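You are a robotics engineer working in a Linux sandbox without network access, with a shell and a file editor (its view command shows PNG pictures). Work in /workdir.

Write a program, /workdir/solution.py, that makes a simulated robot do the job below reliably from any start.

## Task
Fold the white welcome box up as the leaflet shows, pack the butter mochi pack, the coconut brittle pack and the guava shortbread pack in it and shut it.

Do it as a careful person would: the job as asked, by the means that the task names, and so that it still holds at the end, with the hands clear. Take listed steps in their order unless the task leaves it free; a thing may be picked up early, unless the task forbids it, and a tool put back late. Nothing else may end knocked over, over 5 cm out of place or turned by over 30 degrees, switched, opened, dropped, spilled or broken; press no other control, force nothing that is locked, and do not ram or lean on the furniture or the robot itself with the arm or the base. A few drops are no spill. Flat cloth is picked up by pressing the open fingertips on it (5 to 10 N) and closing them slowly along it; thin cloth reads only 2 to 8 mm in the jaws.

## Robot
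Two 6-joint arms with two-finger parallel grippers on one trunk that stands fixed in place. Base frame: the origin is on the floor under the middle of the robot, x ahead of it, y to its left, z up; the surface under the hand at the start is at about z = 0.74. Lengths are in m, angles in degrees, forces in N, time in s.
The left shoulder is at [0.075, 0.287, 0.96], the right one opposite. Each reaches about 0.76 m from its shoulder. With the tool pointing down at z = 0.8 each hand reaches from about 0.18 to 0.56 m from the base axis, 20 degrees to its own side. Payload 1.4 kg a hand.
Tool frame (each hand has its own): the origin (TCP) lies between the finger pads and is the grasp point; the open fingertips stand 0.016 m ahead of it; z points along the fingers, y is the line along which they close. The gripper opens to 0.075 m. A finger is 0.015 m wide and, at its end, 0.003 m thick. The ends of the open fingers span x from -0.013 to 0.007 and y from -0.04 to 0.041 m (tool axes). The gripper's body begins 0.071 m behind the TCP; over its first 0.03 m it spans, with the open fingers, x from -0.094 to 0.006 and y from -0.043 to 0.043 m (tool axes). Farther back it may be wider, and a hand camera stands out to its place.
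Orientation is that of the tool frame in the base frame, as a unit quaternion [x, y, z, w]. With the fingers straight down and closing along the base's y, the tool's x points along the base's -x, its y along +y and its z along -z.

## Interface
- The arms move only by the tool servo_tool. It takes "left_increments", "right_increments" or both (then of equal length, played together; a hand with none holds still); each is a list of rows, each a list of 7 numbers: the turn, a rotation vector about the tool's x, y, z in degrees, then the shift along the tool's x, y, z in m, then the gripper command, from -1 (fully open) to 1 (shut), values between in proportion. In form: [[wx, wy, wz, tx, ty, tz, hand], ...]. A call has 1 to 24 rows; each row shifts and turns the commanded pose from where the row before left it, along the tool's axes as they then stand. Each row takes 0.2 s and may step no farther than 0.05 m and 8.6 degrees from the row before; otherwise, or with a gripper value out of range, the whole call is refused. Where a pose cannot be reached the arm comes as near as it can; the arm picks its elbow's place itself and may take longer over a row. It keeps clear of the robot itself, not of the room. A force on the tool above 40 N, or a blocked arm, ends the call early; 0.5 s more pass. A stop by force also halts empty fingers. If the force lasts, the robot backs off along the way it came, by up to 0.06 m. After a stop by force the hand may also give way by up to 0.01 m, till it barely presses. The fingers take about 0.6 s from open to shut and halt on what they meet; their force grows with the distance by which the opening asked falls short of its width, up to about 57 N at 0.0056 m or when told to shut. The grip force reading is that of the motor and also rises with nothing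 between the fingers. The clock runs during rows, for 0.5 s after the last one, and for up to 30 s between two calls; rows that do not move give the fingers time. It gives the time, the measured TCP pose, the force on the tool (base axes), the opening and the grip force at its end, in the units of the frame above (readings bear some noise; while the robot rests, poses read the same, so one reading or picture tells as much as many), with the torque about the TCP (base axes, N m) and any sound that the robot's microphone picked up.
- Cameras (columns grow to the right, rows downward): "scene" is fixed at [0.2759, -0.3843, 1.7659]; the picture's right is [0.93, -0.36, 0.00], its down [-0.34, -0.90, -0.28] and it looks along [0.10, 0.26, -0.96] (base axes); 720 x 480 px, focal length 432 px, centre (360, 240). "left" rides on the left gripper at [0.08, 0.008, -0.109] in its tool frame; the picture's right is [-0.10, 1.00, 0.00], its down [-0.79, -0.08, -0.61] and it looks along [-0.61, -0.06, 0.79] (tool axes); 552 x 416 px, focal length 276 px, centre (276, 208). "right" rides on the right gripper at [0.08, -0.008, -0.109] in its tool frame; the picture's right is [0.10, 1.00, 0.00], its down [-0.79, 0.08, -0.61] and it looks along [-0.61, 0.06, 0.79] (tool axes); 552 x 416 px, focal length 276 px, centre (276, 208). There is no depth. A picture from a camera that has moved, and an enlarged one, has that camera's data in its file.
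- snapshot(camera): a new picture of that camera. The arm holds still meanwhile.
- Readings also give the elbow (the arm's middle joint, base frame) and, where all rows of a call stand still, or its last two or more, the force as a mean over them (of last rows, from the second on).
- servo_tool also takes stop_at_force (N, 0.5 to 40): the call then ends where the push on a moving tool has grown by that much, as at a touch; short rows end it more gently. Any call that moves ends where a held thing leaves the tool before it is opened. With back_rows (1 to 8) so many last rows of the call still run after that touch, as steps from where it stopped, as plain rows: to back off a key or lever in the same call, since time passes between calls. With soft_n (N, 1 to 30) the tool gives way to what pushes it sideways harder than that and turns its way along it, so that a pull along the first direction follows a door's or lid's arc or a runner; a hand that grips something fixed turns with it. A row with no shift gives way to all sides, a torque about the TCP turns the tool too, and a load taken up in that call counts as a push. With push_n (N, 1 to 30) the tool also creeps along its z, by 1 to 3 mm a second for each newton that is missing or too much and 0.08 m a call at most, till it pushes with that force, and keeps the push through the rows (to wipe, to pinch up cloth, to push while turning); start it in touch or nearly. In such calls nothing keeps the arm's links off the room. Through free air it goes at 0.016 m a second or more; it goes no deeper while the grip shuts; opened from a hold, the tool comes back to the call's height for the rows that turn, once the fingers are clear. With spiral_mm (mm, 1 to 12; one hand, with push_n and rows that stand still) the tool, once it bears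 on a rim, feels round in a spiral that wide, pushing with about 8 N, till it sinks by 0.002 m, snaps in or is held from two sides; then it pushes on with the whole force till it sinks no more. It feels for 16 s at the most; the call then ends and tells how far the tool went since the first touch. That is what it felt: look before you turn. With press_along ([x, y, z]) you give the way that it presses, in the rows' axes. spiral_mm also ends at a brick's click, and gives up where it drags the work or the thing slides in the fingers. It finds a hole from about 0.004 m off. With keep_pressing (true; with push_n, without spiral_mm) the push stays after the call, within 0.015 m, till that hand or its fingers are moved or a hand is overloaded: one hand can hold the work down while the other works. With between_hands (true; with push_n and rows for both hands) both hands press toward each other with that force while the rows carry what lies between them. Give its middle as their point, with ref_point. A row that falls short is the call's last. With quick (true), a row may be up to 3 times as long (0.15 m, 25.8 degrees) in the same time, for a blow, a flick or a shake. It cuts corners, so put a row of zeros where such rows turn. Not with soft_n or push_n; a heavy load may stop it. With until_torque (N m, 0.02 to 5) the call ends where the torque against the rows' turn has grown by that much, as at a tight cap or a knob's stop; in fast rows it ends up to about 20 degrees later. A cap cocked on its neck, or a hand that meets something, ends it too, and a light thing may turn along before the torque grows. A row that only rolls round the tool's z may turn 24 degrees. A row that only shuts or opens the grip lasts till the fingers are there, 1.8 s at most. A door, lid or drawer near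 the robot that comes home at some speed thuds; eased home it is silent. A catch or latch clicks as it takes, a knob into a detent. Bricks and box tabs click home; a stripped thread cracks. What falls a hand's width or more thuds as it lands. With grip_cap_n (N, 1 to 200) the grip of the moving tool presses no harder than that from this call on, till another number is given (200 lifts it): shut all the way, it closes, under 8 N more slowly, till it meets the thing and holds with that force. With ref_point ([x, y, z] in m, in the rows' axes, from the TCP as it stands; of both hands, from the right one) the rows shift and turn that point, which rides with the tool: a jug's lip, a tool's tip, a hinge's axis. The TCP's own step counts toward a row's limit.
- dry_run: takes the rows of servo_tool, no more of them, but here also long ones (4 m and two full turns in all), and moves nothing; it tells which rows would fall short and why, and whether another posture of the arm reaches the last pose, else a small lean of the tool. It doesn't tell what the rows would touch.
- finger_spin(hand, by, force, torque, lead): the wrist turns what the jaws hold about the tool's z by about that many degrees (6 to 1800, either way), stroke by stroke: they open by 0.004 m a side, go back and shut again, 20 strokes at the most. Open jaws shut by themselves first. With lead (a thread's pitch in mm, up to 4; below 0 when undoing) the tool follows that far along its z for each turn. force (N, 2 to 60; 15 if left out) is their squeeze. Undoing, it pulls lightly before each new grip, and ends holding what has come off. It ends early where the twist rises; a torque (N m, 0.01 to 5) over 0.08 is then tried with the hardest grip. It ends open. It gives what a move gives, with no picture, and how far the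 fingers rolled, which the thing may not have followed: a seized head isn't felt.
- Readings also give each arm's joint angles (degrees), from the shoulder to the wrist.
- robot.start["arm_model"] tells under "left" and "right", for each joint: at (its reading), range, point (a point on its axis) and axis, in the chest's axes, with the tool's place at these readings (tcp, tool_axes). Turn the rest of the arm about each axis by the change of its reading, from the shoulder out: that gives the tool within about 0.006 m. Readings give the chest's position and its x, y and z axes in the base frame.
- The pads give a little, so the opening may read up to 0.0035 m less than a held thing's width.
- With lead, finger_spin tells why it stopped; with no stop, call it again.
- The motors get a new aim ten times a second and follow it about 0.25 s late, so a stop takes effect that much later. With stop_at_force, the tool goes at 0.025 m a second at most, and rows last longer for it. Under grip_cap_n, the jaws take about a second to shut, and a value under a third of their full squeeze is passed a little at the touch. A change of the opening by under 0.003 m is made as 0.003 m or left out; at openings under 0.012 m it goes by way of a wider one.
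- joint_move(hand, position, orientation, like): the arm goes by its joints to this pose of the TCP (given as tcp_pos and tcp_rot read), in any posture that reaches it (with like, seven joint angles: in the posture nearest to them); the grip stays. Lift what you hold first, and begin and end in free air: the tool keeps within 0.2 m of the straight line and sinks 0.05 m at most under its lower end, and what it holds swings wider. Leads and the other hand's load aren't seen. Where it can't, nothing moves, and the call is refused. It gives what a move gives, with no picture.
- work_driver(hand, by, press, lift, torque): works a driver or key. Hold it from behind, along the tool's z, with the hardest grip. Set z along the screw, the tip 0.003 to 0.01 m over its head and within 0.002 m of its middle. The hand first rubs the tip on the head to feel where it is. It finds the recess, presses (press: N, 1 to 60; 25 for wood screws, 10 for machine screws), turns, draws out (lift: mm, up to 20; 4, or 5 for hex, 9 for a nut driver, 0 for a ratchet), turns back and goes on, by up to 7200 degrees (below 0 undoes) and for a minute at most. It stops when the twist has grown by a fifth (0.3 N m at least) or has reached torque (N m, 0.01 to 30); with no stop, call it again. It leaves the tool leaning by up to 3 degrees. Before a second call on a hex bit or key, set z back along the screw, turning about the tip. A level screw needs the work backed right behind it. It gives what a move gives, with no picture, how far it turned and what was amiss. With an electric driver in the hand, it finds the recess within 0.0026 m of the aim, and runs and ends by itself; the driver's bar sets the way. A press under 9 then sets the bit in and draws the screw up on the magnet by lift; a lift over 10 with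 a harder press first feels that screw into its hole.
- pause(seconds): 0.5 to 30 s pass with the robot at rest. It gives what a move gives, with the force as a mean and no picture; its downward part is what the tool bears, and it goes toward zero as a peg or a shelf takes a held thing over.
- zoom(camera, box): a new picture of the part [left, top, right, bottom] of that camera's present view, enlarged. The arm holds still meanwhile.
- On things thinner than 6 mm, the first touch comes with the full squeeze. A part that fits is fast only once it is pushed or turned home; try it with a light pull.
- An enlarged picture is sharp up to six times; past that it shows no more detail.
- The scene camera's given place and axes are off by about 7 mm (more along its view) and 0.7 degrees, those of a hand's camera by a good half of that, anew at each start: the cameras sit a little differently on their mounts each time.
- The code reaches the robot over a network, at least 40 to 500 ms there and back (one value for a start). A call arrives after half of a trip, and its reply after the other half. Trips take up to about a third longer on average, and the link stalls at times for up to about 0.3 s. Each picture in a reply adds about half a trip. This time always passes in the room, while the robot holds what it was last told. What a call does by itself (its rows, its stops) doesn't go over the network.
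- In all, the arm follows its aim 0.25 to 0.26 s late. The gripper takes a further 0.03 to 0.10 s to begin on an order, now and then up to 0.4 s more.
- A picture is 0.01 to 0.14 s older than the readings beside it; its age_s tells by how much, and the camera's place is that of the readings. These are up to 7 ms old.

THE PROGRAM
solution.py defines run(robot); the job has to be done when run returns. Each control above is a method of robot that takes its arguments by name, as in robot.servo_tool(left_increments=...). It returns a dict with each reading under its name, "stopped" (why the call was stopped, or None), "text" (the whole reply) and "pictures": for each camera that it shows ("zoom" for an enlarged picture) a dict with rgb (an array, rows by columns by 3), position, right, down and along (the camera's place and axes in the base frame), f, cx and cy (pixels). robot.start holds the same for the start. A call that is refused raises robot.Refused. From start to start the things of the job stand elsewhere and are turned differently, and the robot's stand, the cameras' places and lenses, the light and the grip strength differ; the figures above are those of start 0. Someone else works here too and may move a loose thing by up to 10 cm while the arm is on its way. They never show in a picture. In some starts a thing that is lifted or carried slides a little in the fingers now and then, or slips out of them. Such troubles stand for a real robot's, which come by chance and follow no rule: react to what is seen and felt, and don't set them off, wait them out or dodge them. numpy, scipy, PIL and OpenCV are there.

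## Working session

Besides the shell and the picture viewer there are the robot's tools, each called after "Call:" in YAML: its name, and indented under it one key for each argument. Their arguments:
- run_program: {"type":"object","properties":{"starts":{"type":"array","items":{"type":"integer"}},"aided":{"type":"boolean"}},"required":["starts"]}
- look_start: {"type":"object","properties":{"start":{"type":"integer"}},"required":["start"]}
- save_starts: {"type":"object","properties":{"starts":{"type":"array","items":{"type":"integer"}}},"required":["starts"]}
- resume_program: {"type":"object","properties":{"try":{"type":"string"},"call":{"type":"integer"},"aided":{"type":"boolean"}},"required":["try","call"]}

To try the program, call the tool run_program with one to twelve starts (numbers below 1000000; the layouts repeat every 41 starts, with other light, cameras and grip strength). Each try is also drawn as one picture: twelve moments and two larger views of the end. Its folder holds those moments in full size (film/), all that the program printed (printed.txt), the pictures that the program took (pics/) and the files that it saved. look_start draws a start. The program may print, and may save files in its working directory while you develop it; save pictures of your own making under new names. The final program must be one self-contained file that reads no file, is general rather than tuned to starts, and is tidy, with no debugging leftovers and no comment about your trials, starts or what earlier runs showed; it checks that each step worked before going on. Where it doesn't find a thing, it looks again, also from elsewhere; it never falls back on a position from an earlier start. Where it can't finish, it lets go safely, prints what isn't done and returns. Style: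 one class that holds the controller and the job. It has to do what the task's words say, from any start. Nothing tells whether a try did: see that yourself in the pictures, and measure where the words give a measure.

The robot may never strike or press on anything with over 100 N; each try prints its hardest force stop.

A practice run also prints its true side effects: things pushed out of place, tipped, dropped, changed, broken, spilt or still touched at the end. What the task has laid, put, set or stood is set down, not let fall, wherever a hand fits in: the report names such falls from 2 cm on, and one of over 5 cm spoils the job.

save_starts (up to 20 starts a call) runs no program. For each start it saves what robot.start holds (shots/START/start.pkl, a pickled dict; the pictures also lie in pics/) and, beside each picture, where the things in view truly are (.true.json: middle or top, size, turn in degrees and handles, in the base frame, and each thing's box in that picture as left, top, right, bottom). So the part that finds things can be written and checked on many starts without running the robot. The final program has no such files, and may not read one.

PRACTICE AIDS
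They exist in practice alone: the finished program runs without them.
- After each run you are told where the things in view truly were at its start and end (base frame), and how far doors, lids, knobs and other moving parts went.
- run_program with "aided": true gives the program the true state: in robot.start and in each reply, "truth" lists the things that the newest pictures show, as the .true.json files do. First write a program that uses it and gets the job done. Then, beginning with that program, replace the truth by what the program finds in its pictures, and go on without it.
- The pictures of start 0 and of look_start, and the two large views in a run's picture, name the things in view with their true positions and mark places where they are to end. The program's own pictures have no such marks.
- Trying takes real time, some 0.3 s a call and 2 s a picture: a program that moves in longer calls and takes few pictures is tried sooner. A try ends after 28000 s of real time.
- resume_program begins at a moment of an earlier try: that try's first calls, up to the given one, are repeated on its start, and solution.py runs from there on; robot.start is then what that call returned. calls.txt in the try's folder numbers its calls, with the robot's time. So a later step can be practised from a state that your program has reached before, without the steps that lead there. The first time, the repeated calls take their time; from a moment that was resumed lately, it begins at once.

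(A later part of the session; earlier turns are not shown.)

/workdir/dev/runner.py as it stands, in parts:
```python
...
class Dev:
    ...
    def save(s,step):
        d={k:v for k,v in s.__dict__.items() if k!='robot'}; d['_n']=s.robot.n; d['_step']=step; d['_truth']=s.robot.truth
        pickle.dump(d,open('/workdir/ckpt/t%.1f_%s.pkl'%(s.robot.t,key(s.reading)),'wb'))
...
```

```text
truly, parts that move: white welcome box right side turns from 90 (shut) to 0 (open) degrees: 0 at the start, 0 to 161.1 on the way, 89.6 at the end; white welcome box right back ear turns from 90 (shut) to 0 (open) degrees: 0 at the start, -78.9 to 156.6 on the way, 89.4 at the end; white welcome box right front ear turns from 90 (shut) to 0 (open) degrees: -0 at the start, -78.9 to 150 on the way, 89.6 at the end; white welcome box back wall turns from 90 (shut) to 0 (open) degrees: 0 at the start, -0.3 to 90.5 on the way, 87.4 at the end; white welcome box right lid wing turns from 90 (shut) to 0 (open) degrees: 0 at the start, 0 to 169.3 on the way, 98.3 at the end; white welcome box front wall turns from 90 (shut) to 0 (open) degrees: -0 at the start, -0 to 91.4 on the way, 89.4 at the end; white welcome box lid turns from 90 (shut) to 0 (open) degrees: 0 at the start, -1.6 to 93.3 on the way, 93.2 at the end; white welcome box wall top turns from 90 (shut) to 0 (open) degrees: -0 at the start, -0.1 to 97.3 on the way, 93.7 at the end
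The box is folded, packed and shut.

start 127: the program ran to its end; ended at 2221 s after 1490 calls; force stops 1, the hardest at 40 N; side effects: none; picture: runs/121_start127/film.png
truly, at the start (base frame, m): white welcome box middle [0.424, -0.199, 0.741], turned 158.0 degrees; butter mochi pack middle [0.304, 0.16, 0.751], turned 85.0 degrees; white welcome box inside top [0.424, -0.201, 0.743], turned 158.0 degrees; coconut brittle pack middle [0.478, 0.074, 0.749], turned -61.0 degrees; guava shortbread pack middle [0.333, 0.06, 0.75], turned -122.0 degrees; white welcome box right side middle [0.322, -0.157, 0.741], turned to 0.0 degrees (shut 90.0, open 0.0); white welcome box right back ear middle [0.279, -0.264, 0.741], turned to 0.0 degrees (shut 90.0, open 0.0); white welcome box back wall middle [0.381, -0.306, 0.741], turned to -0.0 degrees (shut 90.0, open 0.0); white welcome box right front ear middle [0.367, -0.049, 0.741], turned to -0.0 degrees (shut 90.0, open 0.0); white welcome box front wall middle [0.468, -0.092, 0.741], turned to -0.0 degrees (shut 90.0, open 0.0); white welcome box wall top middle [0.479, -0.067, 0.741], turned to -0.0 degrees (shut 90.0, open 0.0); white welcome box left side middle [0.527, -0.241, 0.741], turned to 0.0 degrees (shut 90.0, open 0.0); white welcome box inner wall middle [0.489, -0.042, 0.741], turned to 0.0 degrees (shut 90.0, open 0.0); white welcome box right lid wing middle [0.244, -0.374, 0.741], turned to 0.0 degrees (shut 90.0, open 0.0); white welcome box left back ear middle [0.483, -0.348, 0.741], turned to 0.0 degrees (shut 90.0, open 0.0); white welcome box lid middle [0.339, -0.409, 0.741], turned to 0.0 degrees (shut 90.0, open 0.0)
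truly, at the end (base frame, m): white welcome box middle [0.453, -0.086, 0.741], turned 178.0 degrees; butter mochi pack middle [0.449, -0.042, 0.754], turned -92.0 degrees; white welcome box inside top [0.453, -0.088, 0.743], turned 178.0 degrees; coconut brittle pack middle [0.455, -0.086, 0.752], turned -93.0 degrees; guava shortbread pack middle [0.451, -0.137, 0.753], turned -91.0 degrees; white welcome box right back ear middle [0.391, -0.173, 0.766], turned to 89.4 degrees (shut 90.0, open 0.0); white welcome box back wall middle [0.45, -0.179, 0.766], turned to 87.6 degrees (shut 90.0, open 0.0); red syrup bottle middle [0.51, -0.665, 0.803], turned -94.0 degrees; white welcome box right lid wing middle [0.374, -0.088, 0.768], turned to 97.9 degrees (shut 90.0, open 0.0); white welcome box right side middle [0.367, -0.084, 0.766], turned to 89.8 degrees (shut 90.0, open 0.0); white welcome box left back ear middle [0.51, -0.177, 0.765], turned to 89.5 degrees (shut 90.0, open 0.0); white welcome box lid middle [0.453, -0.093, 0.786], turned to 94.6 degrees (shut 90.0, open 0.0)
truly, parts that move: white welcome box right side turns from 90 (shut) to 0 (open) degrees: 0 at the start, 0 to 160.9 on the way, 89.8 at the end; white welcome box right back ear turns from 90 (shut) to 0 (open) degrees: 0 at the start, -78.5 to 160.3 on the way, 89.4 at the end; white welcome box back wall turns from 90 (shut) to 0 (open) degrees: -0 at the start, -0.2 to 90.5 on the way, 87.6 at the end; white welcome box right front ear turns from 90 (shut) to 0 (open) degrees: -0 at the start, -78.6 to 154 on the way, 89.6 at the end; white welcome box front wall turns from 90 (shut) to 0 (open) degrees: -0 at the start, -0 to 90.8 on the way, 89.4 at the end; white welcome box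 wall top turns from 90 (shut) to 0 (open) degrees: -0 at the start, -0 to 98.4 on the way, 92.3 at the end; white welcome box left side turns from 90 (shut) to 0 (open) degrees: 0 at the start, 0 to 161.5 on the way, 90.5 at the end; white welcome box inner wall turns from 90 (shut) to 0 (open) degrees: 0 at the start, 0 to 110.6 on the way, 86.9 at the end
The box is folded, packed and shut.

start 128: the program ran to its end; ended at 2857 s after 1525 calls; force stops 0; side effects: none; picture: runs/121_start128/film.png
truly, at the start (base frame, m): white welcome box middle [0.519, -0.19, 0.741], turned 170.0 degrees; butter mochi pack middle [0.431, 0.134, 0.751], turned 91.0 degrees; white welcome box inside top [0.519, -0.191, 0.743], turned 170.0 degrees; coconut brittle pack middle [0.577, 0.183, 0.749], turned -99.0 degrees; guava shortbread pack middle [0.583, 0.083, 0.75], turned -98.0 degrees; white welcome box right side middle [0.41, -0.171, 0.741], turned to 0.0 degrees (shut 90.0, open 0.0); white welcome box right front ear middle [0.43, -0.056, 0.741], turned to -0.0 degrees (shut 90.0, open 0.0); white welcome box right back ear middle [0.391, -0.285, 0.741], turned to 0.0 degrees (shut 90.0, open 0.0); white welcome box front wall middle [0.538, -0.076, 0.741], turned to -0.0 degrees (shut 90.0, open 0.0); white welcome box wall top middle [0.543, -0.049, 0.741], turned to -0.0 degrees (shut 90.0, open 0.0); white welcome box back wall middle [0.5, -0.304, 0.741], turned to -0.0 degrees (shut 90.0, open 0.0); white welcome box inner wall middle [0.547, -0.022, 0.741], turned to 0.0 degrees (shut 90.0, open 0.0); white welcome box right lid wing middle [0.382, -0.399, 0.741], turned to 0.0 degrees (shut 90.0, open 0.0); white welcome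 box left side middle [0.628, -0.208, 0.741], turned to 0.0 degrees (shut 90.0, open 0.0); white welcome box lid middle [0.482, -0.413, 0.741], turned to 0.0 degrees (shut 90.0, open 0.0); white welcome box left front ear middle [0.648, -0.092, 0.741], turned to -0.0 degrees (shut 90.0, open 0.0)
truly, at the end (base frame, m): white welcome box middle [0.433, -0.08, 0.741], turned 180.0 degrees; butter mochi pack middle [0.433, -0.036, 0.754], turned 89.0 degrees; white welcome box inside top [0.433, -0.081, 0.743], turned 180.0 degrees; coconut brittle pack middle [0.434, -0.08, 0.752], turned -92.0 degrees; guava shortbread pack middle [0.434, -0.132, 0.753], turned -90.0 degrees; white welcome box right back ear middle [0.373, -0.168, 0.766], turned to 89.6 degrees (shut 90.0, open 0.0); white welcome box back wall middle [0.432, -0.172, 0.766], turned to 87.7 degrees (shut 90.0, open 0.0); white welcome box left back ear middle [0.492, -0.169, 0.765], turned to 89.5 degrees (shut 90.0, open 0.0); white welcome box right lid wing middle [0.354, -0.084, 0.768], turned to 98.4 degrees (shut 90.0, open 0.0); white welcome box right side middle [0.346, -0.079, 0.766], turned to 89.5 degrees (shut 90.0, open 0.0); white welcome box lid middle [0.433, -0.087, 0.786], turned to 94.3 degrees (shut 90.0, open 0.0); red syrup bottle middle [0.61, -0.615, 0.803], turned -94.0 degrees
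truly, parts that move: white welcome box right side turns from 90 (shut) to 0 (open) degrees: 0 at the start, 0 to 160.2 on the way, 89.5 at the end; white welcome box right front ear turns from 90 (shut) to 0 (open) degrees: -0 at the start, -76.4 to 155.6 on the way, 89.6 at the end; white welcome box right back ear turns from 90 (shut) to 0 (open) degrees: 0 at the start, -76.3 to 160.2 on the way, 89.6 at the end; white welcome box front wall turns from 90 (shut) to 0 (open) degrees: -0 at the start, -0.2 to 90.9 on the way, 89.4 at the end; white welcome box wall top turns from 90 (shut) to 0 (open) degrees: -0 at the start, -0 to 97.6 on the way, 92.1 at the end; white welcome box back wall turns from 90 (shut) to 0 (open) degrees: -0 at the start, -0.6 to 90.6 on the way, 87.7 at the end; white welcome box inner wall turns from 90 (shut) to 0 (open) degrees: 0 at the start, 0 to 110.2 on the way, 87.1 at the end; white welcome box right lid wing turns from 90 (shut) to 0 (open) degrees: 0 at the start, 0 to 168.5 on the way, 98.4 at the end
The box is folded, packed and shut.

start 129: the program ran to its end; ended at 2054 s after 1422 calls; force stops 1, the hardest at 40 N; side effects: none; picture: runs/121_start129/film.png
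truly, at the start (base frame, m): white welcome box middle [0.404, -0.141, 0.741], turned 162.0 degrees; butter mochi pack middle [0.291, 0.138, 0.751], turned -169.0 degrees; white welcome box inside top [0.403, -0.143, 0.743], turned 162.0 degrees; coconut brittle pack middle [0.516, 0.181, 0.749], turned 11.0 degrees; guava shortbread pack middle [0.406, 0.194, 0.75], turned 109.0 degrees; white welcome box right side middle [0.298, -0.108, 0.741], turned to 0.0 degrees (shut 90.0, open 0.0); white welcome box right front ear middle [0.334, 0.004, 0.741], turned to -0.0 degrees (shut 90.0, open 0.0); white welcome box right back ear middle [0.263, -0.217, 0.741], turned to 0.0 degrees (shut 90.0, open 0.0); white welcome box inner wall middle [0.455, 0.021, 0.741], turned to 0.0 degrees (shut 90.0, open 0.0); white welcome box back wall middle [0.368, -0.252, 0.741], turned to -0.0 degrees (shut 90.0, open 0.0); white welcome box wall top middle [0.447, -0.005, 0.741], turned to -0.0 degrees (shut 90.0, open 0.0); white welcome box front wall middle [0.439, -0.031, 0.741], turned to -0.0 degrees (shut 90.0, open 0.0); white welcome box right lid wing middle [0.238, -0.329, 0.741], turned to 0.0 degrees (shut 90.0, open 0.0); white welcome box left side middle [0.509, -0.175, 0.741], turned to 0.0 degrees (shut 90.0, open 0.0); white welcome box lid middle [0.335, -0.357, 0.741], turned to 0.0 degrees (shut 90.0, open 0.0); white welcome box left back ear middle [0.474, -0.285, 0.741], turned to 0.0 degrees (shut 90.0, open 0.0)
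truly, at the end (base frame, m): white welcome box middle [0.442, -0.081, 0.741], turned 178.0 degrees; butter mochi pack middle [0.437, -0.035, 0.754], turned 88.0 degrees; white welcome box inside top [0.442, -0.083, 0.743], turned 178.0 degrees; coconut brittle pack middle [0.439, -0.081, 0.752], turned 88.0 degrees; guava shortbread pack middle [0.438, -0.131, 0.753], turned 88.0 degrees; red syrup bottle middle [0.51, -0.565, 0.803], turned -94.0 degrees; white welcome box right back ear middle [0.379, -0.167, 0.765], turned to 89.5 degrees (shut 90.0, open 0.0); white welcome box back wall middle [0.438, -0.174, 0.766], turned to 87.3 degrees (shut 90.0, open 0.0); blue syrup bottle middle [0.51, -0.647, 0.803], turned -87.0 degrees; white welcome box left back ear middle [0.497, -0.172, 0.765], turned to 89.5 degrees (shut 90.0, open 0.0); white welcome box right lid wing middle [0.362, -0.082, 0.772], turned to 97.5 degrees (shut 90.0, open 0.0); white welcome box right side middle [0.356, -0.078, 0.766], turned to 91.4 degrees (shut 90.0, open 0.0); white welcome box lid middle [0.441, -0.088, 0.791], turned to 91.9 degrees (shut 90.0, open 0.0); yellow syrup bottle middle [0.51, -0.729, 0.803], turned -84.0 degrees
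truly, parts that move: white welcome box right side turns from 90 (shut) to 0 (open) degrees: 0 at the start, 0 to 160.6 on the way, 91.4 at the end; white welcome box right front ear turns from 90 (shut) to 0 (open) degrees: -0 at the start, -77.7 to 155.7 on the way, 89.6 at the end; white welcome box right back ear turns from 90 (shut) to 0 (open) degrees: 0 at the start, -77.6 to 158.4 on the way, 89.5 at the end; white welcome box inner wall turns from 90 (shut) to 0 (open) degrees: 0 at the start, -0.1 to 109.1 on the way, 85.9 at the end; white welcome box back wall turns from 90 (shut) to 0 (open) degrees: -0 at the start, -0.3 to 90.5 on the way, 87.3 at the end; white welcome box wall top turns from 90 (shut) to 0 (open) degrees: -0 at the start, -0.1 to 97.6 on the way, 93.2 at the end; white welcome box front wall turns from 90 (shut) to 0 (open) degrees: -0 at the start, -0.1 to 90.7 on the way, 89.4 at the end; white welcome box right lid wing turns from 90 (shut) to 0 (open) degrees: 0 at the start, 0 to 169 on the way, 97.5 at the end
The box is folded, packed and shut.
```

```bash
cd /workdir; cmp solution.py dev/final_v13.py && echo same; ls runs | grep '^121_'; ls runs/121_start121 runs/121_start121/film; cat runs/121_start121/printed.txt | tail -3
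```

```text
same
121_start118
121_start119
121_start120
121_start121
121_start122
121_start123
121_start124
121_start125
121_start126
121_start127
121_start128
121_start129
runs/121_start121:
calls.txt
film
film.png
pics
printed.txt
solution.py

runs/121_start121/film:
00_0s.png
01_57s.png
02_121s.png
03_241s.png
04_375s.png
05_578s.png
06_796s.png
07_984s.png
08_1211s.png
09_1652s.png
10_2034s.png
11_2391s.png
The box is folded, packed and shut.
```

View /workdir/runs/121_start121/film.png

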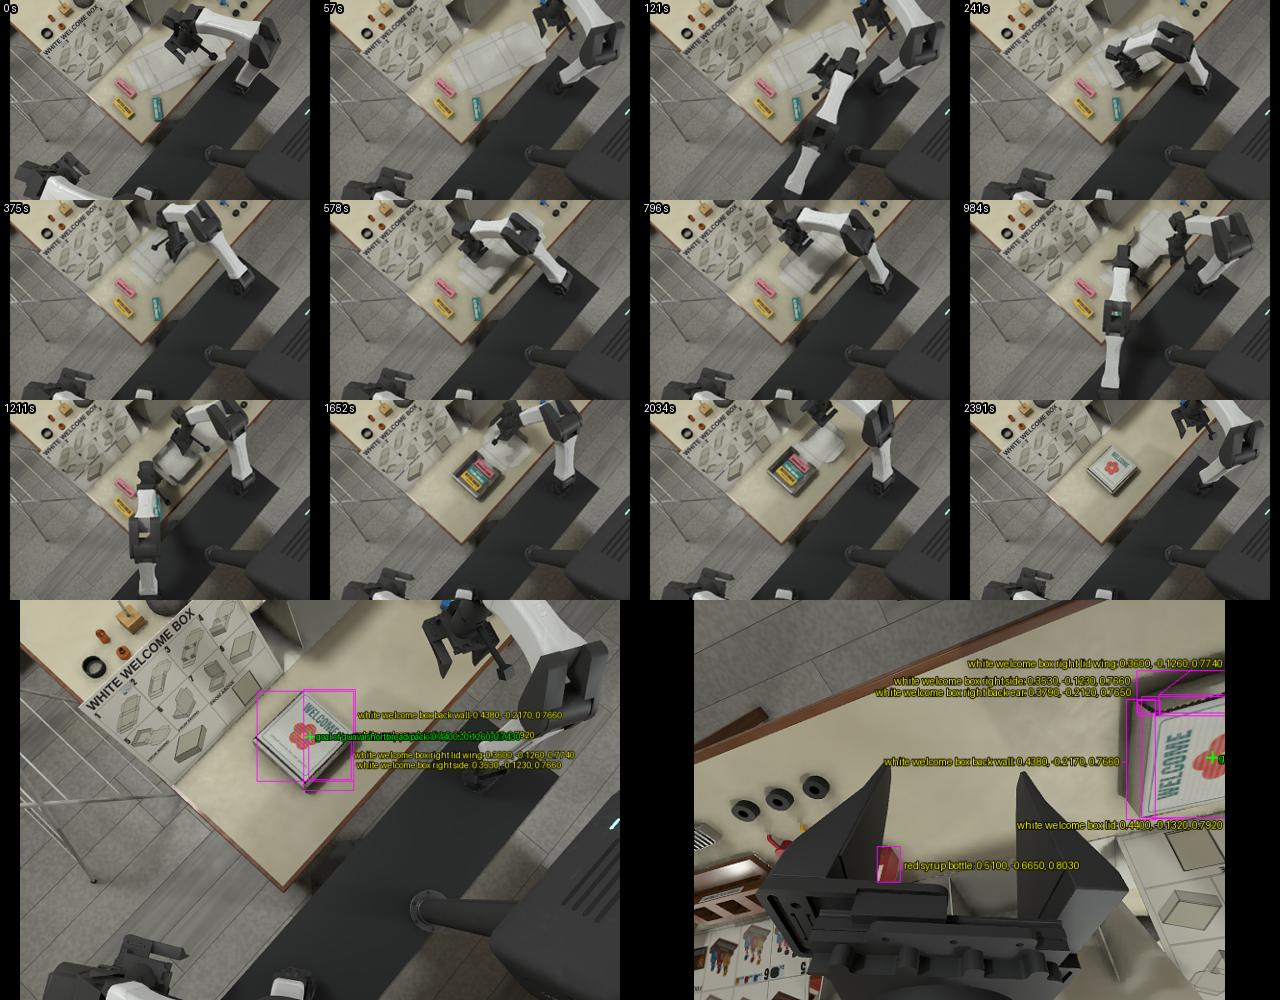

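```bash
cd /workdir; python - <<'E'
from PIL import Image, ImageDraw
import glob
ims=[]
for n in range(118,130):
    f=sorted(glob.glob(f'runs/121_start{n}/film/*.png'))[-1]
    im=Image.open(f).convert('RGB').resize((480,320)); ImageDraw.Draw(im).text((5,5),str(n),fill='yellow'); ims.append(im)
S=Image.new('RGB',(480*4,320*3))
for i,im in enumerate(ims): S.paste(im,(480*(i%4),320*(i//4)))
S.save('pics/ends121.png')
E
grep -n -i -E "note|trace|fitted|felt|# dev|debug|truth|start [0-9]|print\(|open\(|pickle" solution.py; sed -n 30,400p solution.py
```

```text
396:        fitted = cv2.fillConvexPoly(np.zeros_like(mask), hull.round().astype(np.int32), 1)
397:        share = np.sum(seen & fitted) / (max(cv2.contourArea(hull), fitted.sum()) + np.sum(seen > fitted))
1353:        """Notes the places of the packs that a view shows plainly, and gives their names."""
1381:    def footprint(self, name):
1387:        x, y = self.footprint(name).T
1393:        behind = max([-75] + [self.footprint(other)[:, 1].max() for other in others])
1468:        return CARD * (np.abs(self.footprint(name).mean(0)).max() < 80)
1709:                print("Not done: %s (%s)." % (", ".join(list(stages)[done:]), trouble))
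1712:        print("The box is folded, packed and shut.")
    "back wall": ("base", (0, 91.5), (0, 1), 48.1),
    "lid": ("back wall", (0, 139.6), (0, 1), 172.7),
    "right lid wing": ("lid", (82.2, 225), (1, 0), 39.4),
    "left lid wing": ("lid", (-82.2, 225), (-1, 0), 39.4),
    "lid flap": ("lid", (0, 312.3), (0, 1), 39.4),
}
PANELS = ["base", *CREASES]

# Corners of the panels and of the slots on the blank's right half; the left half mirrors them.
CORNERS = {
    "base": [(86.5, -91.5), (86.5, 91.5)],
    "side": [(86.5, -88.3), (134, -88.3), (134, 88.3), (86.5, 88.3)],
    "front ear": [(89.5, -88.3), (89.5, -148.2), (122, -148.2), (131.8, -128.5), (131.8, -88.3)],
    "back ear": [(89.5, 88.3), (131.8, 88.3), (131.8, 123.5), (122, 143.2), (89.5, 143.2)],
    "front wall": [(86.5, -139.7), (86.5, -91.5)],
    "wall top": [(83.7, -146.4), (83.7, -139.7)],
    "inner wall": [(30.5, -192.5), (30.5, -195.5), (64.5, -195.5), (64.5, -192.5), (80.7, -192.5), (83.7, -146.4)],
    "back wall": [(86.5, 91.5), (86.5, 139.6)],
    "lid": [(82.2, 139.6), (82.2, 312.3)],
    "lid wing": [(82.2, 145.5), (90.5, 148), (99.5, 155.2), (109.5, 167.7), (121.6, 190), (121.6, 290), (82.2, 305)],
    "lid flap": [(77, 312.3), (65.7, 351.8)],
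    "slot": [(28.8, -87.7), (28.8, -82.7), (65.8, -82.7), (65.8, -87.7)],
}

# The packs: size (mm), tint (logarithm of red and of blue over green) and the share of that tint which still counts.
PACKS = {
    "butter mochi pack": ((44, 115, 22), (0.15, -0.66), 0.5),
    "coconut brittle pack": ((40, 115, 18), (-0.45, 0.05), 0.3),
    "guava shortbread pack": ((42, 115, 20), (0.43, 0.15), 0.5),
}

# What may be amiss in an arm, as mean and spread: the joints' zeros (degrees), their sag (degrees per N m),
# and the shift (mm) and turn (degrees) of its camera on the mount.
FLAW_MEAN = np.r_[np.zeros(6), 0, 0.05, 0.12, 0.2, 0.6, 0, np.zeros(6)]
FLAW_SPREAD = np.r_[[1.5] * 6, 0.01, 0.03, 0.06, 0.2, 0.3, 0.01, [3] * 3, [0.35] * 3]
STRETCHED = 26                   # with the elbow straighter than this, the force readings go wild
LEVEL = (0, 0)
TILTS = [LEVEL, (3, 0), (1.5, 2.6), (-1.5, 2.6), (-3, 0), (-1.5, -2.6), (1.5, -2.6)]   # of a camera not yet calibrated
FLAT = np.r_[10, 10, 4, [0.01] * len(CREASES)]


# -------------------------------------------------------------------- geometry

def unit(v):
    return np.asarray(v, float) / np.linalg.norm(v)


def spin(vector):
    """The rotation for a rotation vector in degrees."""
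    return cv2.Rodrigues(np.radians(np.asarray(vector, float)))[0]


def spin_of(rot):
    return np.degrees(Rotation.from_matrix(rot).as_rotvec())


def turn(axis, degrees):
    return spin(unit(axis) * degrees)


def frame(z, x):
    """The orientation with this z axis and its x axis as near to x as can be."""
    z = unit(z)
    x = unit(x - z * (z @ x))
    return np.stack([x, np.cross(z, x), z], 1)


def sin(degrees):
    return np.sin(np.radians(degrees))


def cos(degrees):
    return np.cos(np.radians(degrees))


def wrap(degrees):
    return (degrees + 180) % 360 - 180


def outline(name):
    side, _, rest = name.partition(" ")
    if side in HANDS:
        corners = np.array(CORNERS[rest], float)
        return corners if side == "right" else corners[::-1] * [-1, 1]
    half = np.array(CORNERS[name], float)
    return np.vstack([half, half[::-1] * [-1, 1]])


def chain(name):
    """The creases between the base and this panel."""
    return [] if name == "base" else chain(CREASES[name][0]) + [name]


def carried(creases):
    """Which of the panels turn with these creases."""
    return np.array([any(crease in chain(name) for crease in creases) for name in PANELS])


def layout(shape):
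    """Rotation and shift (mm, base frame) of each panel for a shape: x, y, yaw and the angles of the creases."""
    poses = {"base": (turn(UP, shape[2]), np.r_[shape[:2], TABLE / MM])}
    for (name, (parent, point, outward, _)), angle in zip(CREASES.items(), shape[3:]):
        rot, shift = poses[parent]
        fold, hinge = turn((outward[1], -outward[0], 0), angle), np.array([*point, CARD / 2])
        poses[name] = rot @ fold, shift + rot @ (hinge - fold @ hinge)
    return np.array([pose[0] for pose in poses.values()]), np.array([pose[1] for pose in poses.values()])


def rim_points(gap=5.0):
    """Points along the rims of the panels: their panel, place, way out of the card and crease (-1: a cut edge)."""
    rows = []
    for name, corners in [(name, outline(name)) for name in PANELS] + [("base", outline(h + " slot")) for h in HANDS]:
        hinges = [(k, *crease[1:3]) for k, (child, crease) in enumerate(CREASES.items()) if name in (child, crease[0])]
        for a, b in zip(corners, np.roll(corners, -1, 0)):
            count, out = int(np.linalg.norm(b - a) / gap), unit([b[1] - a[1], a[0] - b[0]])
            for i in range(count):
                point = a + (b - a) * (i + 0.5) / count
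                on = [k for k, pin, way in hinges if abs((point - pin) @ way) < 0.5 and abs(out @ way) > 0.99]
                rows.append((PANELS.index(name), *point + 0.35 * out, *out, max(on + [-1])))
    rows = np.array(rows, float)
    return rows[:, 0].astype(int), rows[:, 1:3], rows[:, 3:5], rows[:, 5].astype(int)


def hull_lines(name):
    hull = cv2.convexHull(outline(name).astype(np.float32))[:, 0].astype(float)
    out = np.array([unit((b[1] - a[1], a[0] - b[0])) for a, b in zip(hull, np.roll(hull, -1, 0))])
    return out, np.sum(out * hull, 1)


RIM_PANEL, RIM_PLACE, RIM_OUT, RIM_CREASE = rim_points()
HULLS = [hull_lines(name) for name in PANELS]
CARRIED = np.array([carried([crease]) for crease in CREASES]).T


# -------------------------------------------------------------------- pictures (lengths in mm)

def make_view(picture, gripper):
    """A picture's brightness and blueness, the parts of it that the dark robot hides, and its camera."""
    rgb = cv2.GaussianBlur(np.array(picture["rgb"], np.float32), (0, 0), 0.8) + 6
    light, blue = np.log(rgb.mean(2)), np.log(2 * rgb[..., 2] / (rgb[..., 0] + rgb[..., 1]))
    dark = (light < np.percentile(light, 85) - 0.9).astype(np.uint8)
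    blind = cv2.dilate(cv2.morphologyEx(dark, cv2.MORPH_OPEN, np.ones((7, 7))), np.ones((3, 3)))
    if gripper:
        blind[300:] = 1
    axes = np.array([picture[key] for key in ("right", "down", "along")]).T
    return dict(rgb=rgb, light=light, blue=blue, blind=blind, f=float(picture["f"]),
                middle=np.array([picture["cx"], picture["cy"]]) - 0.5,
                eye=np.array(picture["position"]) / MM, rot=Rotation.from_matrix(axes).as_matrix())


def displaced(view, error):
    """The view with its camera shifted and turned about its pivot."""
    rot = spin(error[3:])
    return {**view, "eye": view["pivot"] + error[:3] + rot @ (view["eye"] - view["pivot"]),
            "rot": rot @ view["rot"], "pivot": view["pivot"] + error[:3]}


def pixels(view, points):
    local = (points - view["eye"]) @ view["rot"]
    return view["middle"] + view["f"] * local[..., :2] / np.maximum(local[..., 2:], 1)


def sample(image, at, outside=None):
    at = at.astype(np.float32)
    if outside is None:
        return cv2.remap(image, at[..., 0], at[..., 1], cv2.INTER_LINEAR, borderMode=cv2.BORDER_REPLICATE)
    return cv2.remap(image, at[..., 0], at[..., 1], cv2.INTER_NEAREST, borderValue=outside)


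def crossings(rots, shifts, eye, points):
    """For each panel and point: how far beyond the point the line of sight meets the panel (nan: nowhere)."""
    beyond = np.full((len(rots), len(points)), np.nan)
    length = np.linalg.norm(points - eye, axis=1)
    for k, (rot, shift, (out, limit)) in enumerate(zip(rots, shifts, HULLS)):
        start, ray = (eye - shift) @ rot, (points - eye) @ rot
        share = (CARD * (start[2] > CARD / 2) - start[2]) / (ray[:, 2] + 1e-9)
        inside = np.all((start[:2] + share[:, None] * ray[:, :2]) @ out.T < limit, 1) & (share > 0)
        beyond[k, inside] = ((share - 1) * length)[inside]
    return beyond


def rims(view, shape, panels=None, anywhere=False):
    """The rim points of these panels that no other panel hides, with their places and normals in the picture."""
    rots, shifts = layout(shape)
    inner = np.einsum("ki,ki->k", view["eye"] - shifts, rots[:, :, 2]) > CARD / 2
    wanted = (RIM_CREASE < 0) | (shape[3:][RIM_CREASE] > 35) & ~inner[RIM_PANEL]
    index = np.flatnonzero(wanted & (True if panels is None else panels[RIM_PANEL]))
    own = RIM_PANEL[index]
    points = np.einsum("nij,nj->ni", rots[own], np.c_[RIM_PLACE[index], CARD * inner[own]]) + shifts[own]
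    out = np.einsum("nij,nj->ni", rots[own][:, :, :2], RIM_OUT[index])
    at = pixels(view, points)
    tangent = pixels(view, points + np.cross(rots[own][:, :, 2], out)) - at
    scale = np.linalg.norm(tangent, axis=1) + 1e-9
    normal = tangent[:, ::-1] * [1, -1] / scale[:, None]
    facing = np.sum(normal * (pixels(view, points + out) - at), 1)
    rim = dict(panel=own, points=points, at=at, normal=normal * np.sign(facing)[:, None], weight=np.minimum(scale, 1))
    keep = ((points - view["eye"]) @ view["rot"][:, 2] > 30) & (np.abs(facing) > 0.05 * scale)
    if not anywhere:
        keep &= np.all((at > 4) & (at < np.array(view["blind"].shape[::-1]) - 5), 1)
        keep[keep] = view["blind"][tuple((at - 4 * rim["normal"])[keep].round().astype(int).T[::-1])] == 0
    rim = {key: value[keep] for key, value in rim.items()}
    others = np.arange(len(PANELS))[:, None] != rim["panel"]
    beside = rim["points"] + 2 * rim["normal"] @ view["rot"][:, :2].T
    rim["backed"] = np.any(others & (crossings(rots, shifts, view["eye"], beside) > -4), 0)
    keep = ~np.any(others & (crossings(rots, shifts, view["eye"], rim["points"]) < -1), 0)
    return {key: value[keep] for key, value in rim.items()}


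def rim_likeness(light, blue, backed):
    """How plainly these steps in brightness and blueness show the white card's rim; 1 is just plain."""
    return np.maximum(blue, 0) / 0.03 + np.where(backed, np.abs(light), np.maximum(light, -0.3 * light)) / 0.1


def squash(likeness):
    return likeness ** 2 / (1 + likeness ** 2)


def matches(view, rim, reach):
    """For each rim point: how many pixels outward the picture shows a rim, and how well that fits (0 to 1)."""
    offsets, normal = np.arange(-reach, reach + 0.1, 0.5), rim["normal"][:, None]
    if not len(normal):
        return np.zeros(0), np.zeros(0)
    grid = rim["at"][:, None] + normal * offsets[:, None]
    steps = [sum(sign * sample(view[channel], grid + side * normal[..., ::-1] * [1, -1] - 1.2 * sign * normal)
                 for side in (-2, 0, 2) for sign in (1, -1)) / 3 for channel in ("light", "blue")]
    likeness = rim_likeness(*steps, rim["backed"][:, None])
    peak = (likeness >= np.roll(likeness, 1, 1)) & (likeness > np.roll(likeness, -1, 1)) & (abs(offsets) < reach)
    peak &= sample(view["blind"], grid - 4 * normal, 1) == 0
    merit = squash(likeness) * peak * np.exp(-0.5 * (offsets / (0.6 * reach)) ** 2)
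    return offsets[merit.argmax(1)], merit.max(1)


def agreement(view, shape, panels=None):
    """How many rim points of these panels the picture bears out, and how many are in view."""
    rim = rims(view, shape, panels)
    return matches(view, rim, 4)[1] @ rim["weight"], rim["weight"].sum()


def breadth(view, shape, name):
    """How broad a panel shows in the picture, in pixels. Seen edge-on, one line passes for all its rims."""
    rot, shift = (part[PANELS.index(name)] for part in layout(shape))
    return min(cv2.minAreaRect(pixels(view, np.insert(outline(name), 2, 0, 1) @ rot.T + shift).astype(np.float32))[1])


def slopes(view, shape, rim):
    """Pixels across each rim point per unit of the shape, and per unit of the camera's error."""
    rots, shifts = layout(shape)
    points = rim["points"]
    local = (points - view["eye"]) @ view["rot"]
    pull = np.c_[rim["normal"], -np.sum(rim["normal"] * local[:, :2], 1) / local[:, 2]]
    pull = view["f"] * pull / local[:, 2:] @ view["rot"].T
    axes = np.einsum("kij,kj->ki", rots[1:], [(c[2][1], -c[2][0], 0) for c in CREASES.values()])
    pins = np.einsum("kij,kj->ki", rots[1:], [(*c[1], CARD / 2) for c in CREASES.values()]) + shifts[1:]
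    folds = np.einsum("nki,ni->nk", np.cross(axes, points[:, None] - pins), pull) * CARRIED[rim["panel"]]
    yaw = np.sum(np.cross(UP, points - shifts[0]) * pull, 1)
    return np.c_[pull[:, :2], np.radians(np.c_[yaw, folds]), -pull, np.radians(np.cross(pull, points - view["pivot"]))]


def refine(view, shape, spread, reaches=(8, 6, 4, 3, 3), panels=None):
    """Moves the box and the camera, each within its spread, till the rims lie on those in the picture.

    Gives the shape, the view with its camera put right, and the information matrix of both."""
    prior, stiffness = np.r_[shape, np.zeros(6)], np.r_[spread, view["spread"]] ** -2.0
    x = prior.copy()
    for reach in reaches:
        seen = displaced(view, x[-6:])
        rim = rims(seen, x[:-6], panels)
        rows, (gaps, merit) = slopes(seen, x[:-6], rim), matches(seen, rim, reach)
        step, width = np.zeros(len(x)), reach / 2
        for _ in range(6):
            trust = 0.3 * merit ** 2 * rim["weight"] / (1 + ((gaps - rows @ step) / width) ** 2) ** 2
            information = np.diag(stiffness) + rows.T @ (rows * trust[:, None])
            step = np.linalg.solve(information, stiffness * (prior - x) + rows.T @ (trust * gaps))
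            width = max(1.2, 0.7 * width)
        x += step
    return x[:-6], displaced(view, x[-6:]), information


def rim_maps(view, slack):
    """For 16 directions: how much each pixel, give or take the slack, looks like a rim that faces that way."""
    light, blue = (np.stack(np.gradient(view[channel])[::-1], -1) * -2.4 for channel in ("light", "blue"))
    maps, blind = [], cv2.dilate(view["blind"], np.ones((7, 7)))
    for angle in np.arange(16) * 22.5:
        normal, tangent = np.float32([cos(angle), sin(angle)]), np.float32([-sin(angle), cos(angle)])
        likeness = (rim_likeness(light @ normal, blue @ normal, False)
                    - 1.5 * rim_likeness(light @ tangent, np.abs(blue @ tangent), True))
        score = squash(np.maximum(cv2.blur(likeness, (3, 3)), 0)) * (blind == 0)
        score = cv2.blur(cv2.dilate(score, np.ones((2 * slack + 1,) * 2)), (slack | 1,) * 2)
        score -= np.where(blind, score, cv2.blur(score, (41, 41)))
        maps.append(np.pad(score[1:-1, 1:-1], 1))
    return np.array(maps)


def search(view, shape, reach, swing, gap, panels=None, count=3):
    """The best few shapes among those with the box shifted and turned this far, tried on a grid."""
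    xs, ys = (np.arange(-r, r + 0.1, gap) for r in np.broadcast_to(reach, 2))
    grid = np.stack(np.meshgrid(xs, ys, [0.0], indexing="ij"), -1).reshape(-1, 3)
    yaws = shape[2] + np.linspace(-swing, swing, 2 * int(np.ceil(swing / (0.4 * gap))) + 1)
    scores = np.zeros((len(yaws), len(grid)))
    maps = rim_maps(view, int(np.ceil(0.5 * gap * view["f"] / np.linalg.norm(view["eye"] - [*shape[:2], TABLE / MM]))))
    for score, yaw in zip(scores, yaws):
        rim = {key: value[::3] for key, value in rims(view, np.r_[shape[:2], yaw, shape[3:]], panels, True).items()}
        way = np.round(np.degrees(np.arctan2(*rim["normal"].T[::-1])) / 22.5).astype(int) % 16
        at = np.clip(pixels(view, rim["points"] + grid[:, None]), 0, np.array(maps.shape[:0:-1]) - 1).round().astype(int)
        score += maps[way, at[..., 1], at[..., 0]] @ rim["weight"]
    shapes = []
    for _ in range(count):
        i, k = np.unravel_index(scores.argmax(), scores.shape)
        shapes.append(np.r_[shape[:2] + grid[k, :2], yaws[i], shape[3:]])
        scores[max(i - 2, 0):i + 3, np.linalg.norm(grid - grid[k], axis=1) < 2.5 * gap] = -np.inf
    return shapes


def fingertip(light, near):
    """The pixel of the tip of the dark finger that points up the picture near this place."""
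    x, y = np.round(near).astype(int)
    patch = cv2.resize(np.exp(light[y - 24:y + 26, x - 24:x + 25]), None, fx=4, fy=4, interpolation=cv2.INTER_CUBIC)
    level = (np.percentile(patch[-16:], 10) + np.median(patch[:80])) / 2
    label = cv2.connectedComponents((patch < level).astype(np.uint8))[1]
    rows, columns = np.nonzero(label == np.bincount(label[-1], label[-1] > 0).argmax())
    return np.array([x - 24 + (columns[rows < rows.min() + 14].mean() - 1.5) / 4, y - 24 + (rows.min() - 2) / 4])


def pack_corners(name, place):
    """The corners (mm) of a pack that lies at this place: x, y and the direction of its length."""
    width, length, height = PACKS[name][0]
    corners = [(x * length / 2, y * width / 2, z) for z in (0, height) for x, y in ((1, 1), (-1, 1), (-1, -1), (1, -1))]
    return corners @ turn(UP, place[2]).T + [*place[:2], TABLE / MM + CARD / 3]


def outside(corners, points):
    """How far the points lie outside the convex hull of these corners, in the plane."""
    hull = corners[cv2.convexHull(corners.astype(np.float32), returnPoints=False)[:, 0]]
    out = (np.roll(hull, -1, 0) - hull)[:, ::-1] * [1, -1]
    out /= np.linalg.norm(out, axis=1)[:, None] + 1e-9
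    return np.max(points @ out.T - np.sum(out * hull, 1), 1)


def find_pack(view, name):
    """The place of a pack on the desk or in the box, and how well its outline fits the picture (0 to 1)."""
    (_, _, height), tint, least = PACKS[name]
    chroma = np.log(view["rgb"][..., ::2] / view["rgb"][..., 1:2])
    chroma -= np.median(chroma[view["light"] > np.percentile(view["light"], 70)], 0)
    along, across = np.moveaxis(chroma @ np.array([tint, (-tint[1], tint[0])]).T / np.dot(tint, tint), -1, 0)
    mask = ((along > least) & (np.abs(across) < 0.1 + 0.3 * along)).astype(np.uint8)
    mask = cv2.morphologyEx(cv2.medianBlur(mask, 3), cv2.MORPH_CLOSE, np.ones((5, 5)))
    best = None, 0.0
    for contour in cv2.findContours(mask, cv2.RETR_EXTERNAL, cv2.CHAIN_APPROX_NONE)[0]:
        if len(contour) < 40:
            continue
        seen = cv2.fillConvexPoly(np.zeros_like(mask), cv2.convexHull(contour), 1)
        edge = cv2.findContours(seen, cv2.RETR_EXTERNAL, cv2.CHAIN_APPROX_NONE)[0][0][:, 0].astype(float)
        rays = np.c_[(edge - view["middle"]) / view["f"], np.ones(len(edge))] @ view["rot"].T
        ground = view["eye"] + rays * (TABLE / MM + 0.7 * height - view["eye"][2]) / np.minimum(rays[:, 2:], -0.05)
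        middle, sides, yaw = cv2.minAreaRect(ground[:, :2].astype(np.float32))
        aslant = np.linalg.norm(middle - view["eye"][:2]) > 1.5 * (view["eye"][2] - TABLE / MM)
        if aslant or not (180 < middle[0] < 730 and -420 < middle[1] < 400 and 25 < min(sides) and 50 < max(sides) < 190):
            continue

        def gaps(place):
            """The coloured patch lies within the pack's outline, and fills it but for what is hidden or printed."""
            beyond = outside(pixels(view, pack_corners(name, place)), edge) + 0.4
            return np.r_[np.where(beyond > 0, 2, 0.7) * beyond, (place[:2] - middle) / 30]

        place = least_squares(gaps, [*middle, yaw + 90 * (sides[1] > sides[0])], loss="cauchy", f_scale=2).x
        hull = cv2.convexHull(pixels(view, pack_corners(name, place)).astype(np.float32))
        fitted = cv2.fillConvexPoly(np.zeros_like(mask), hull.round().astype(np.int32), 1)
        share = np.sum(seen & fitted) / (max(cv2.contourArea(hull), fitted.sum()) + np.sum(seen > fitted))
        if share > best[1]:
            best = place, share
    return best
```

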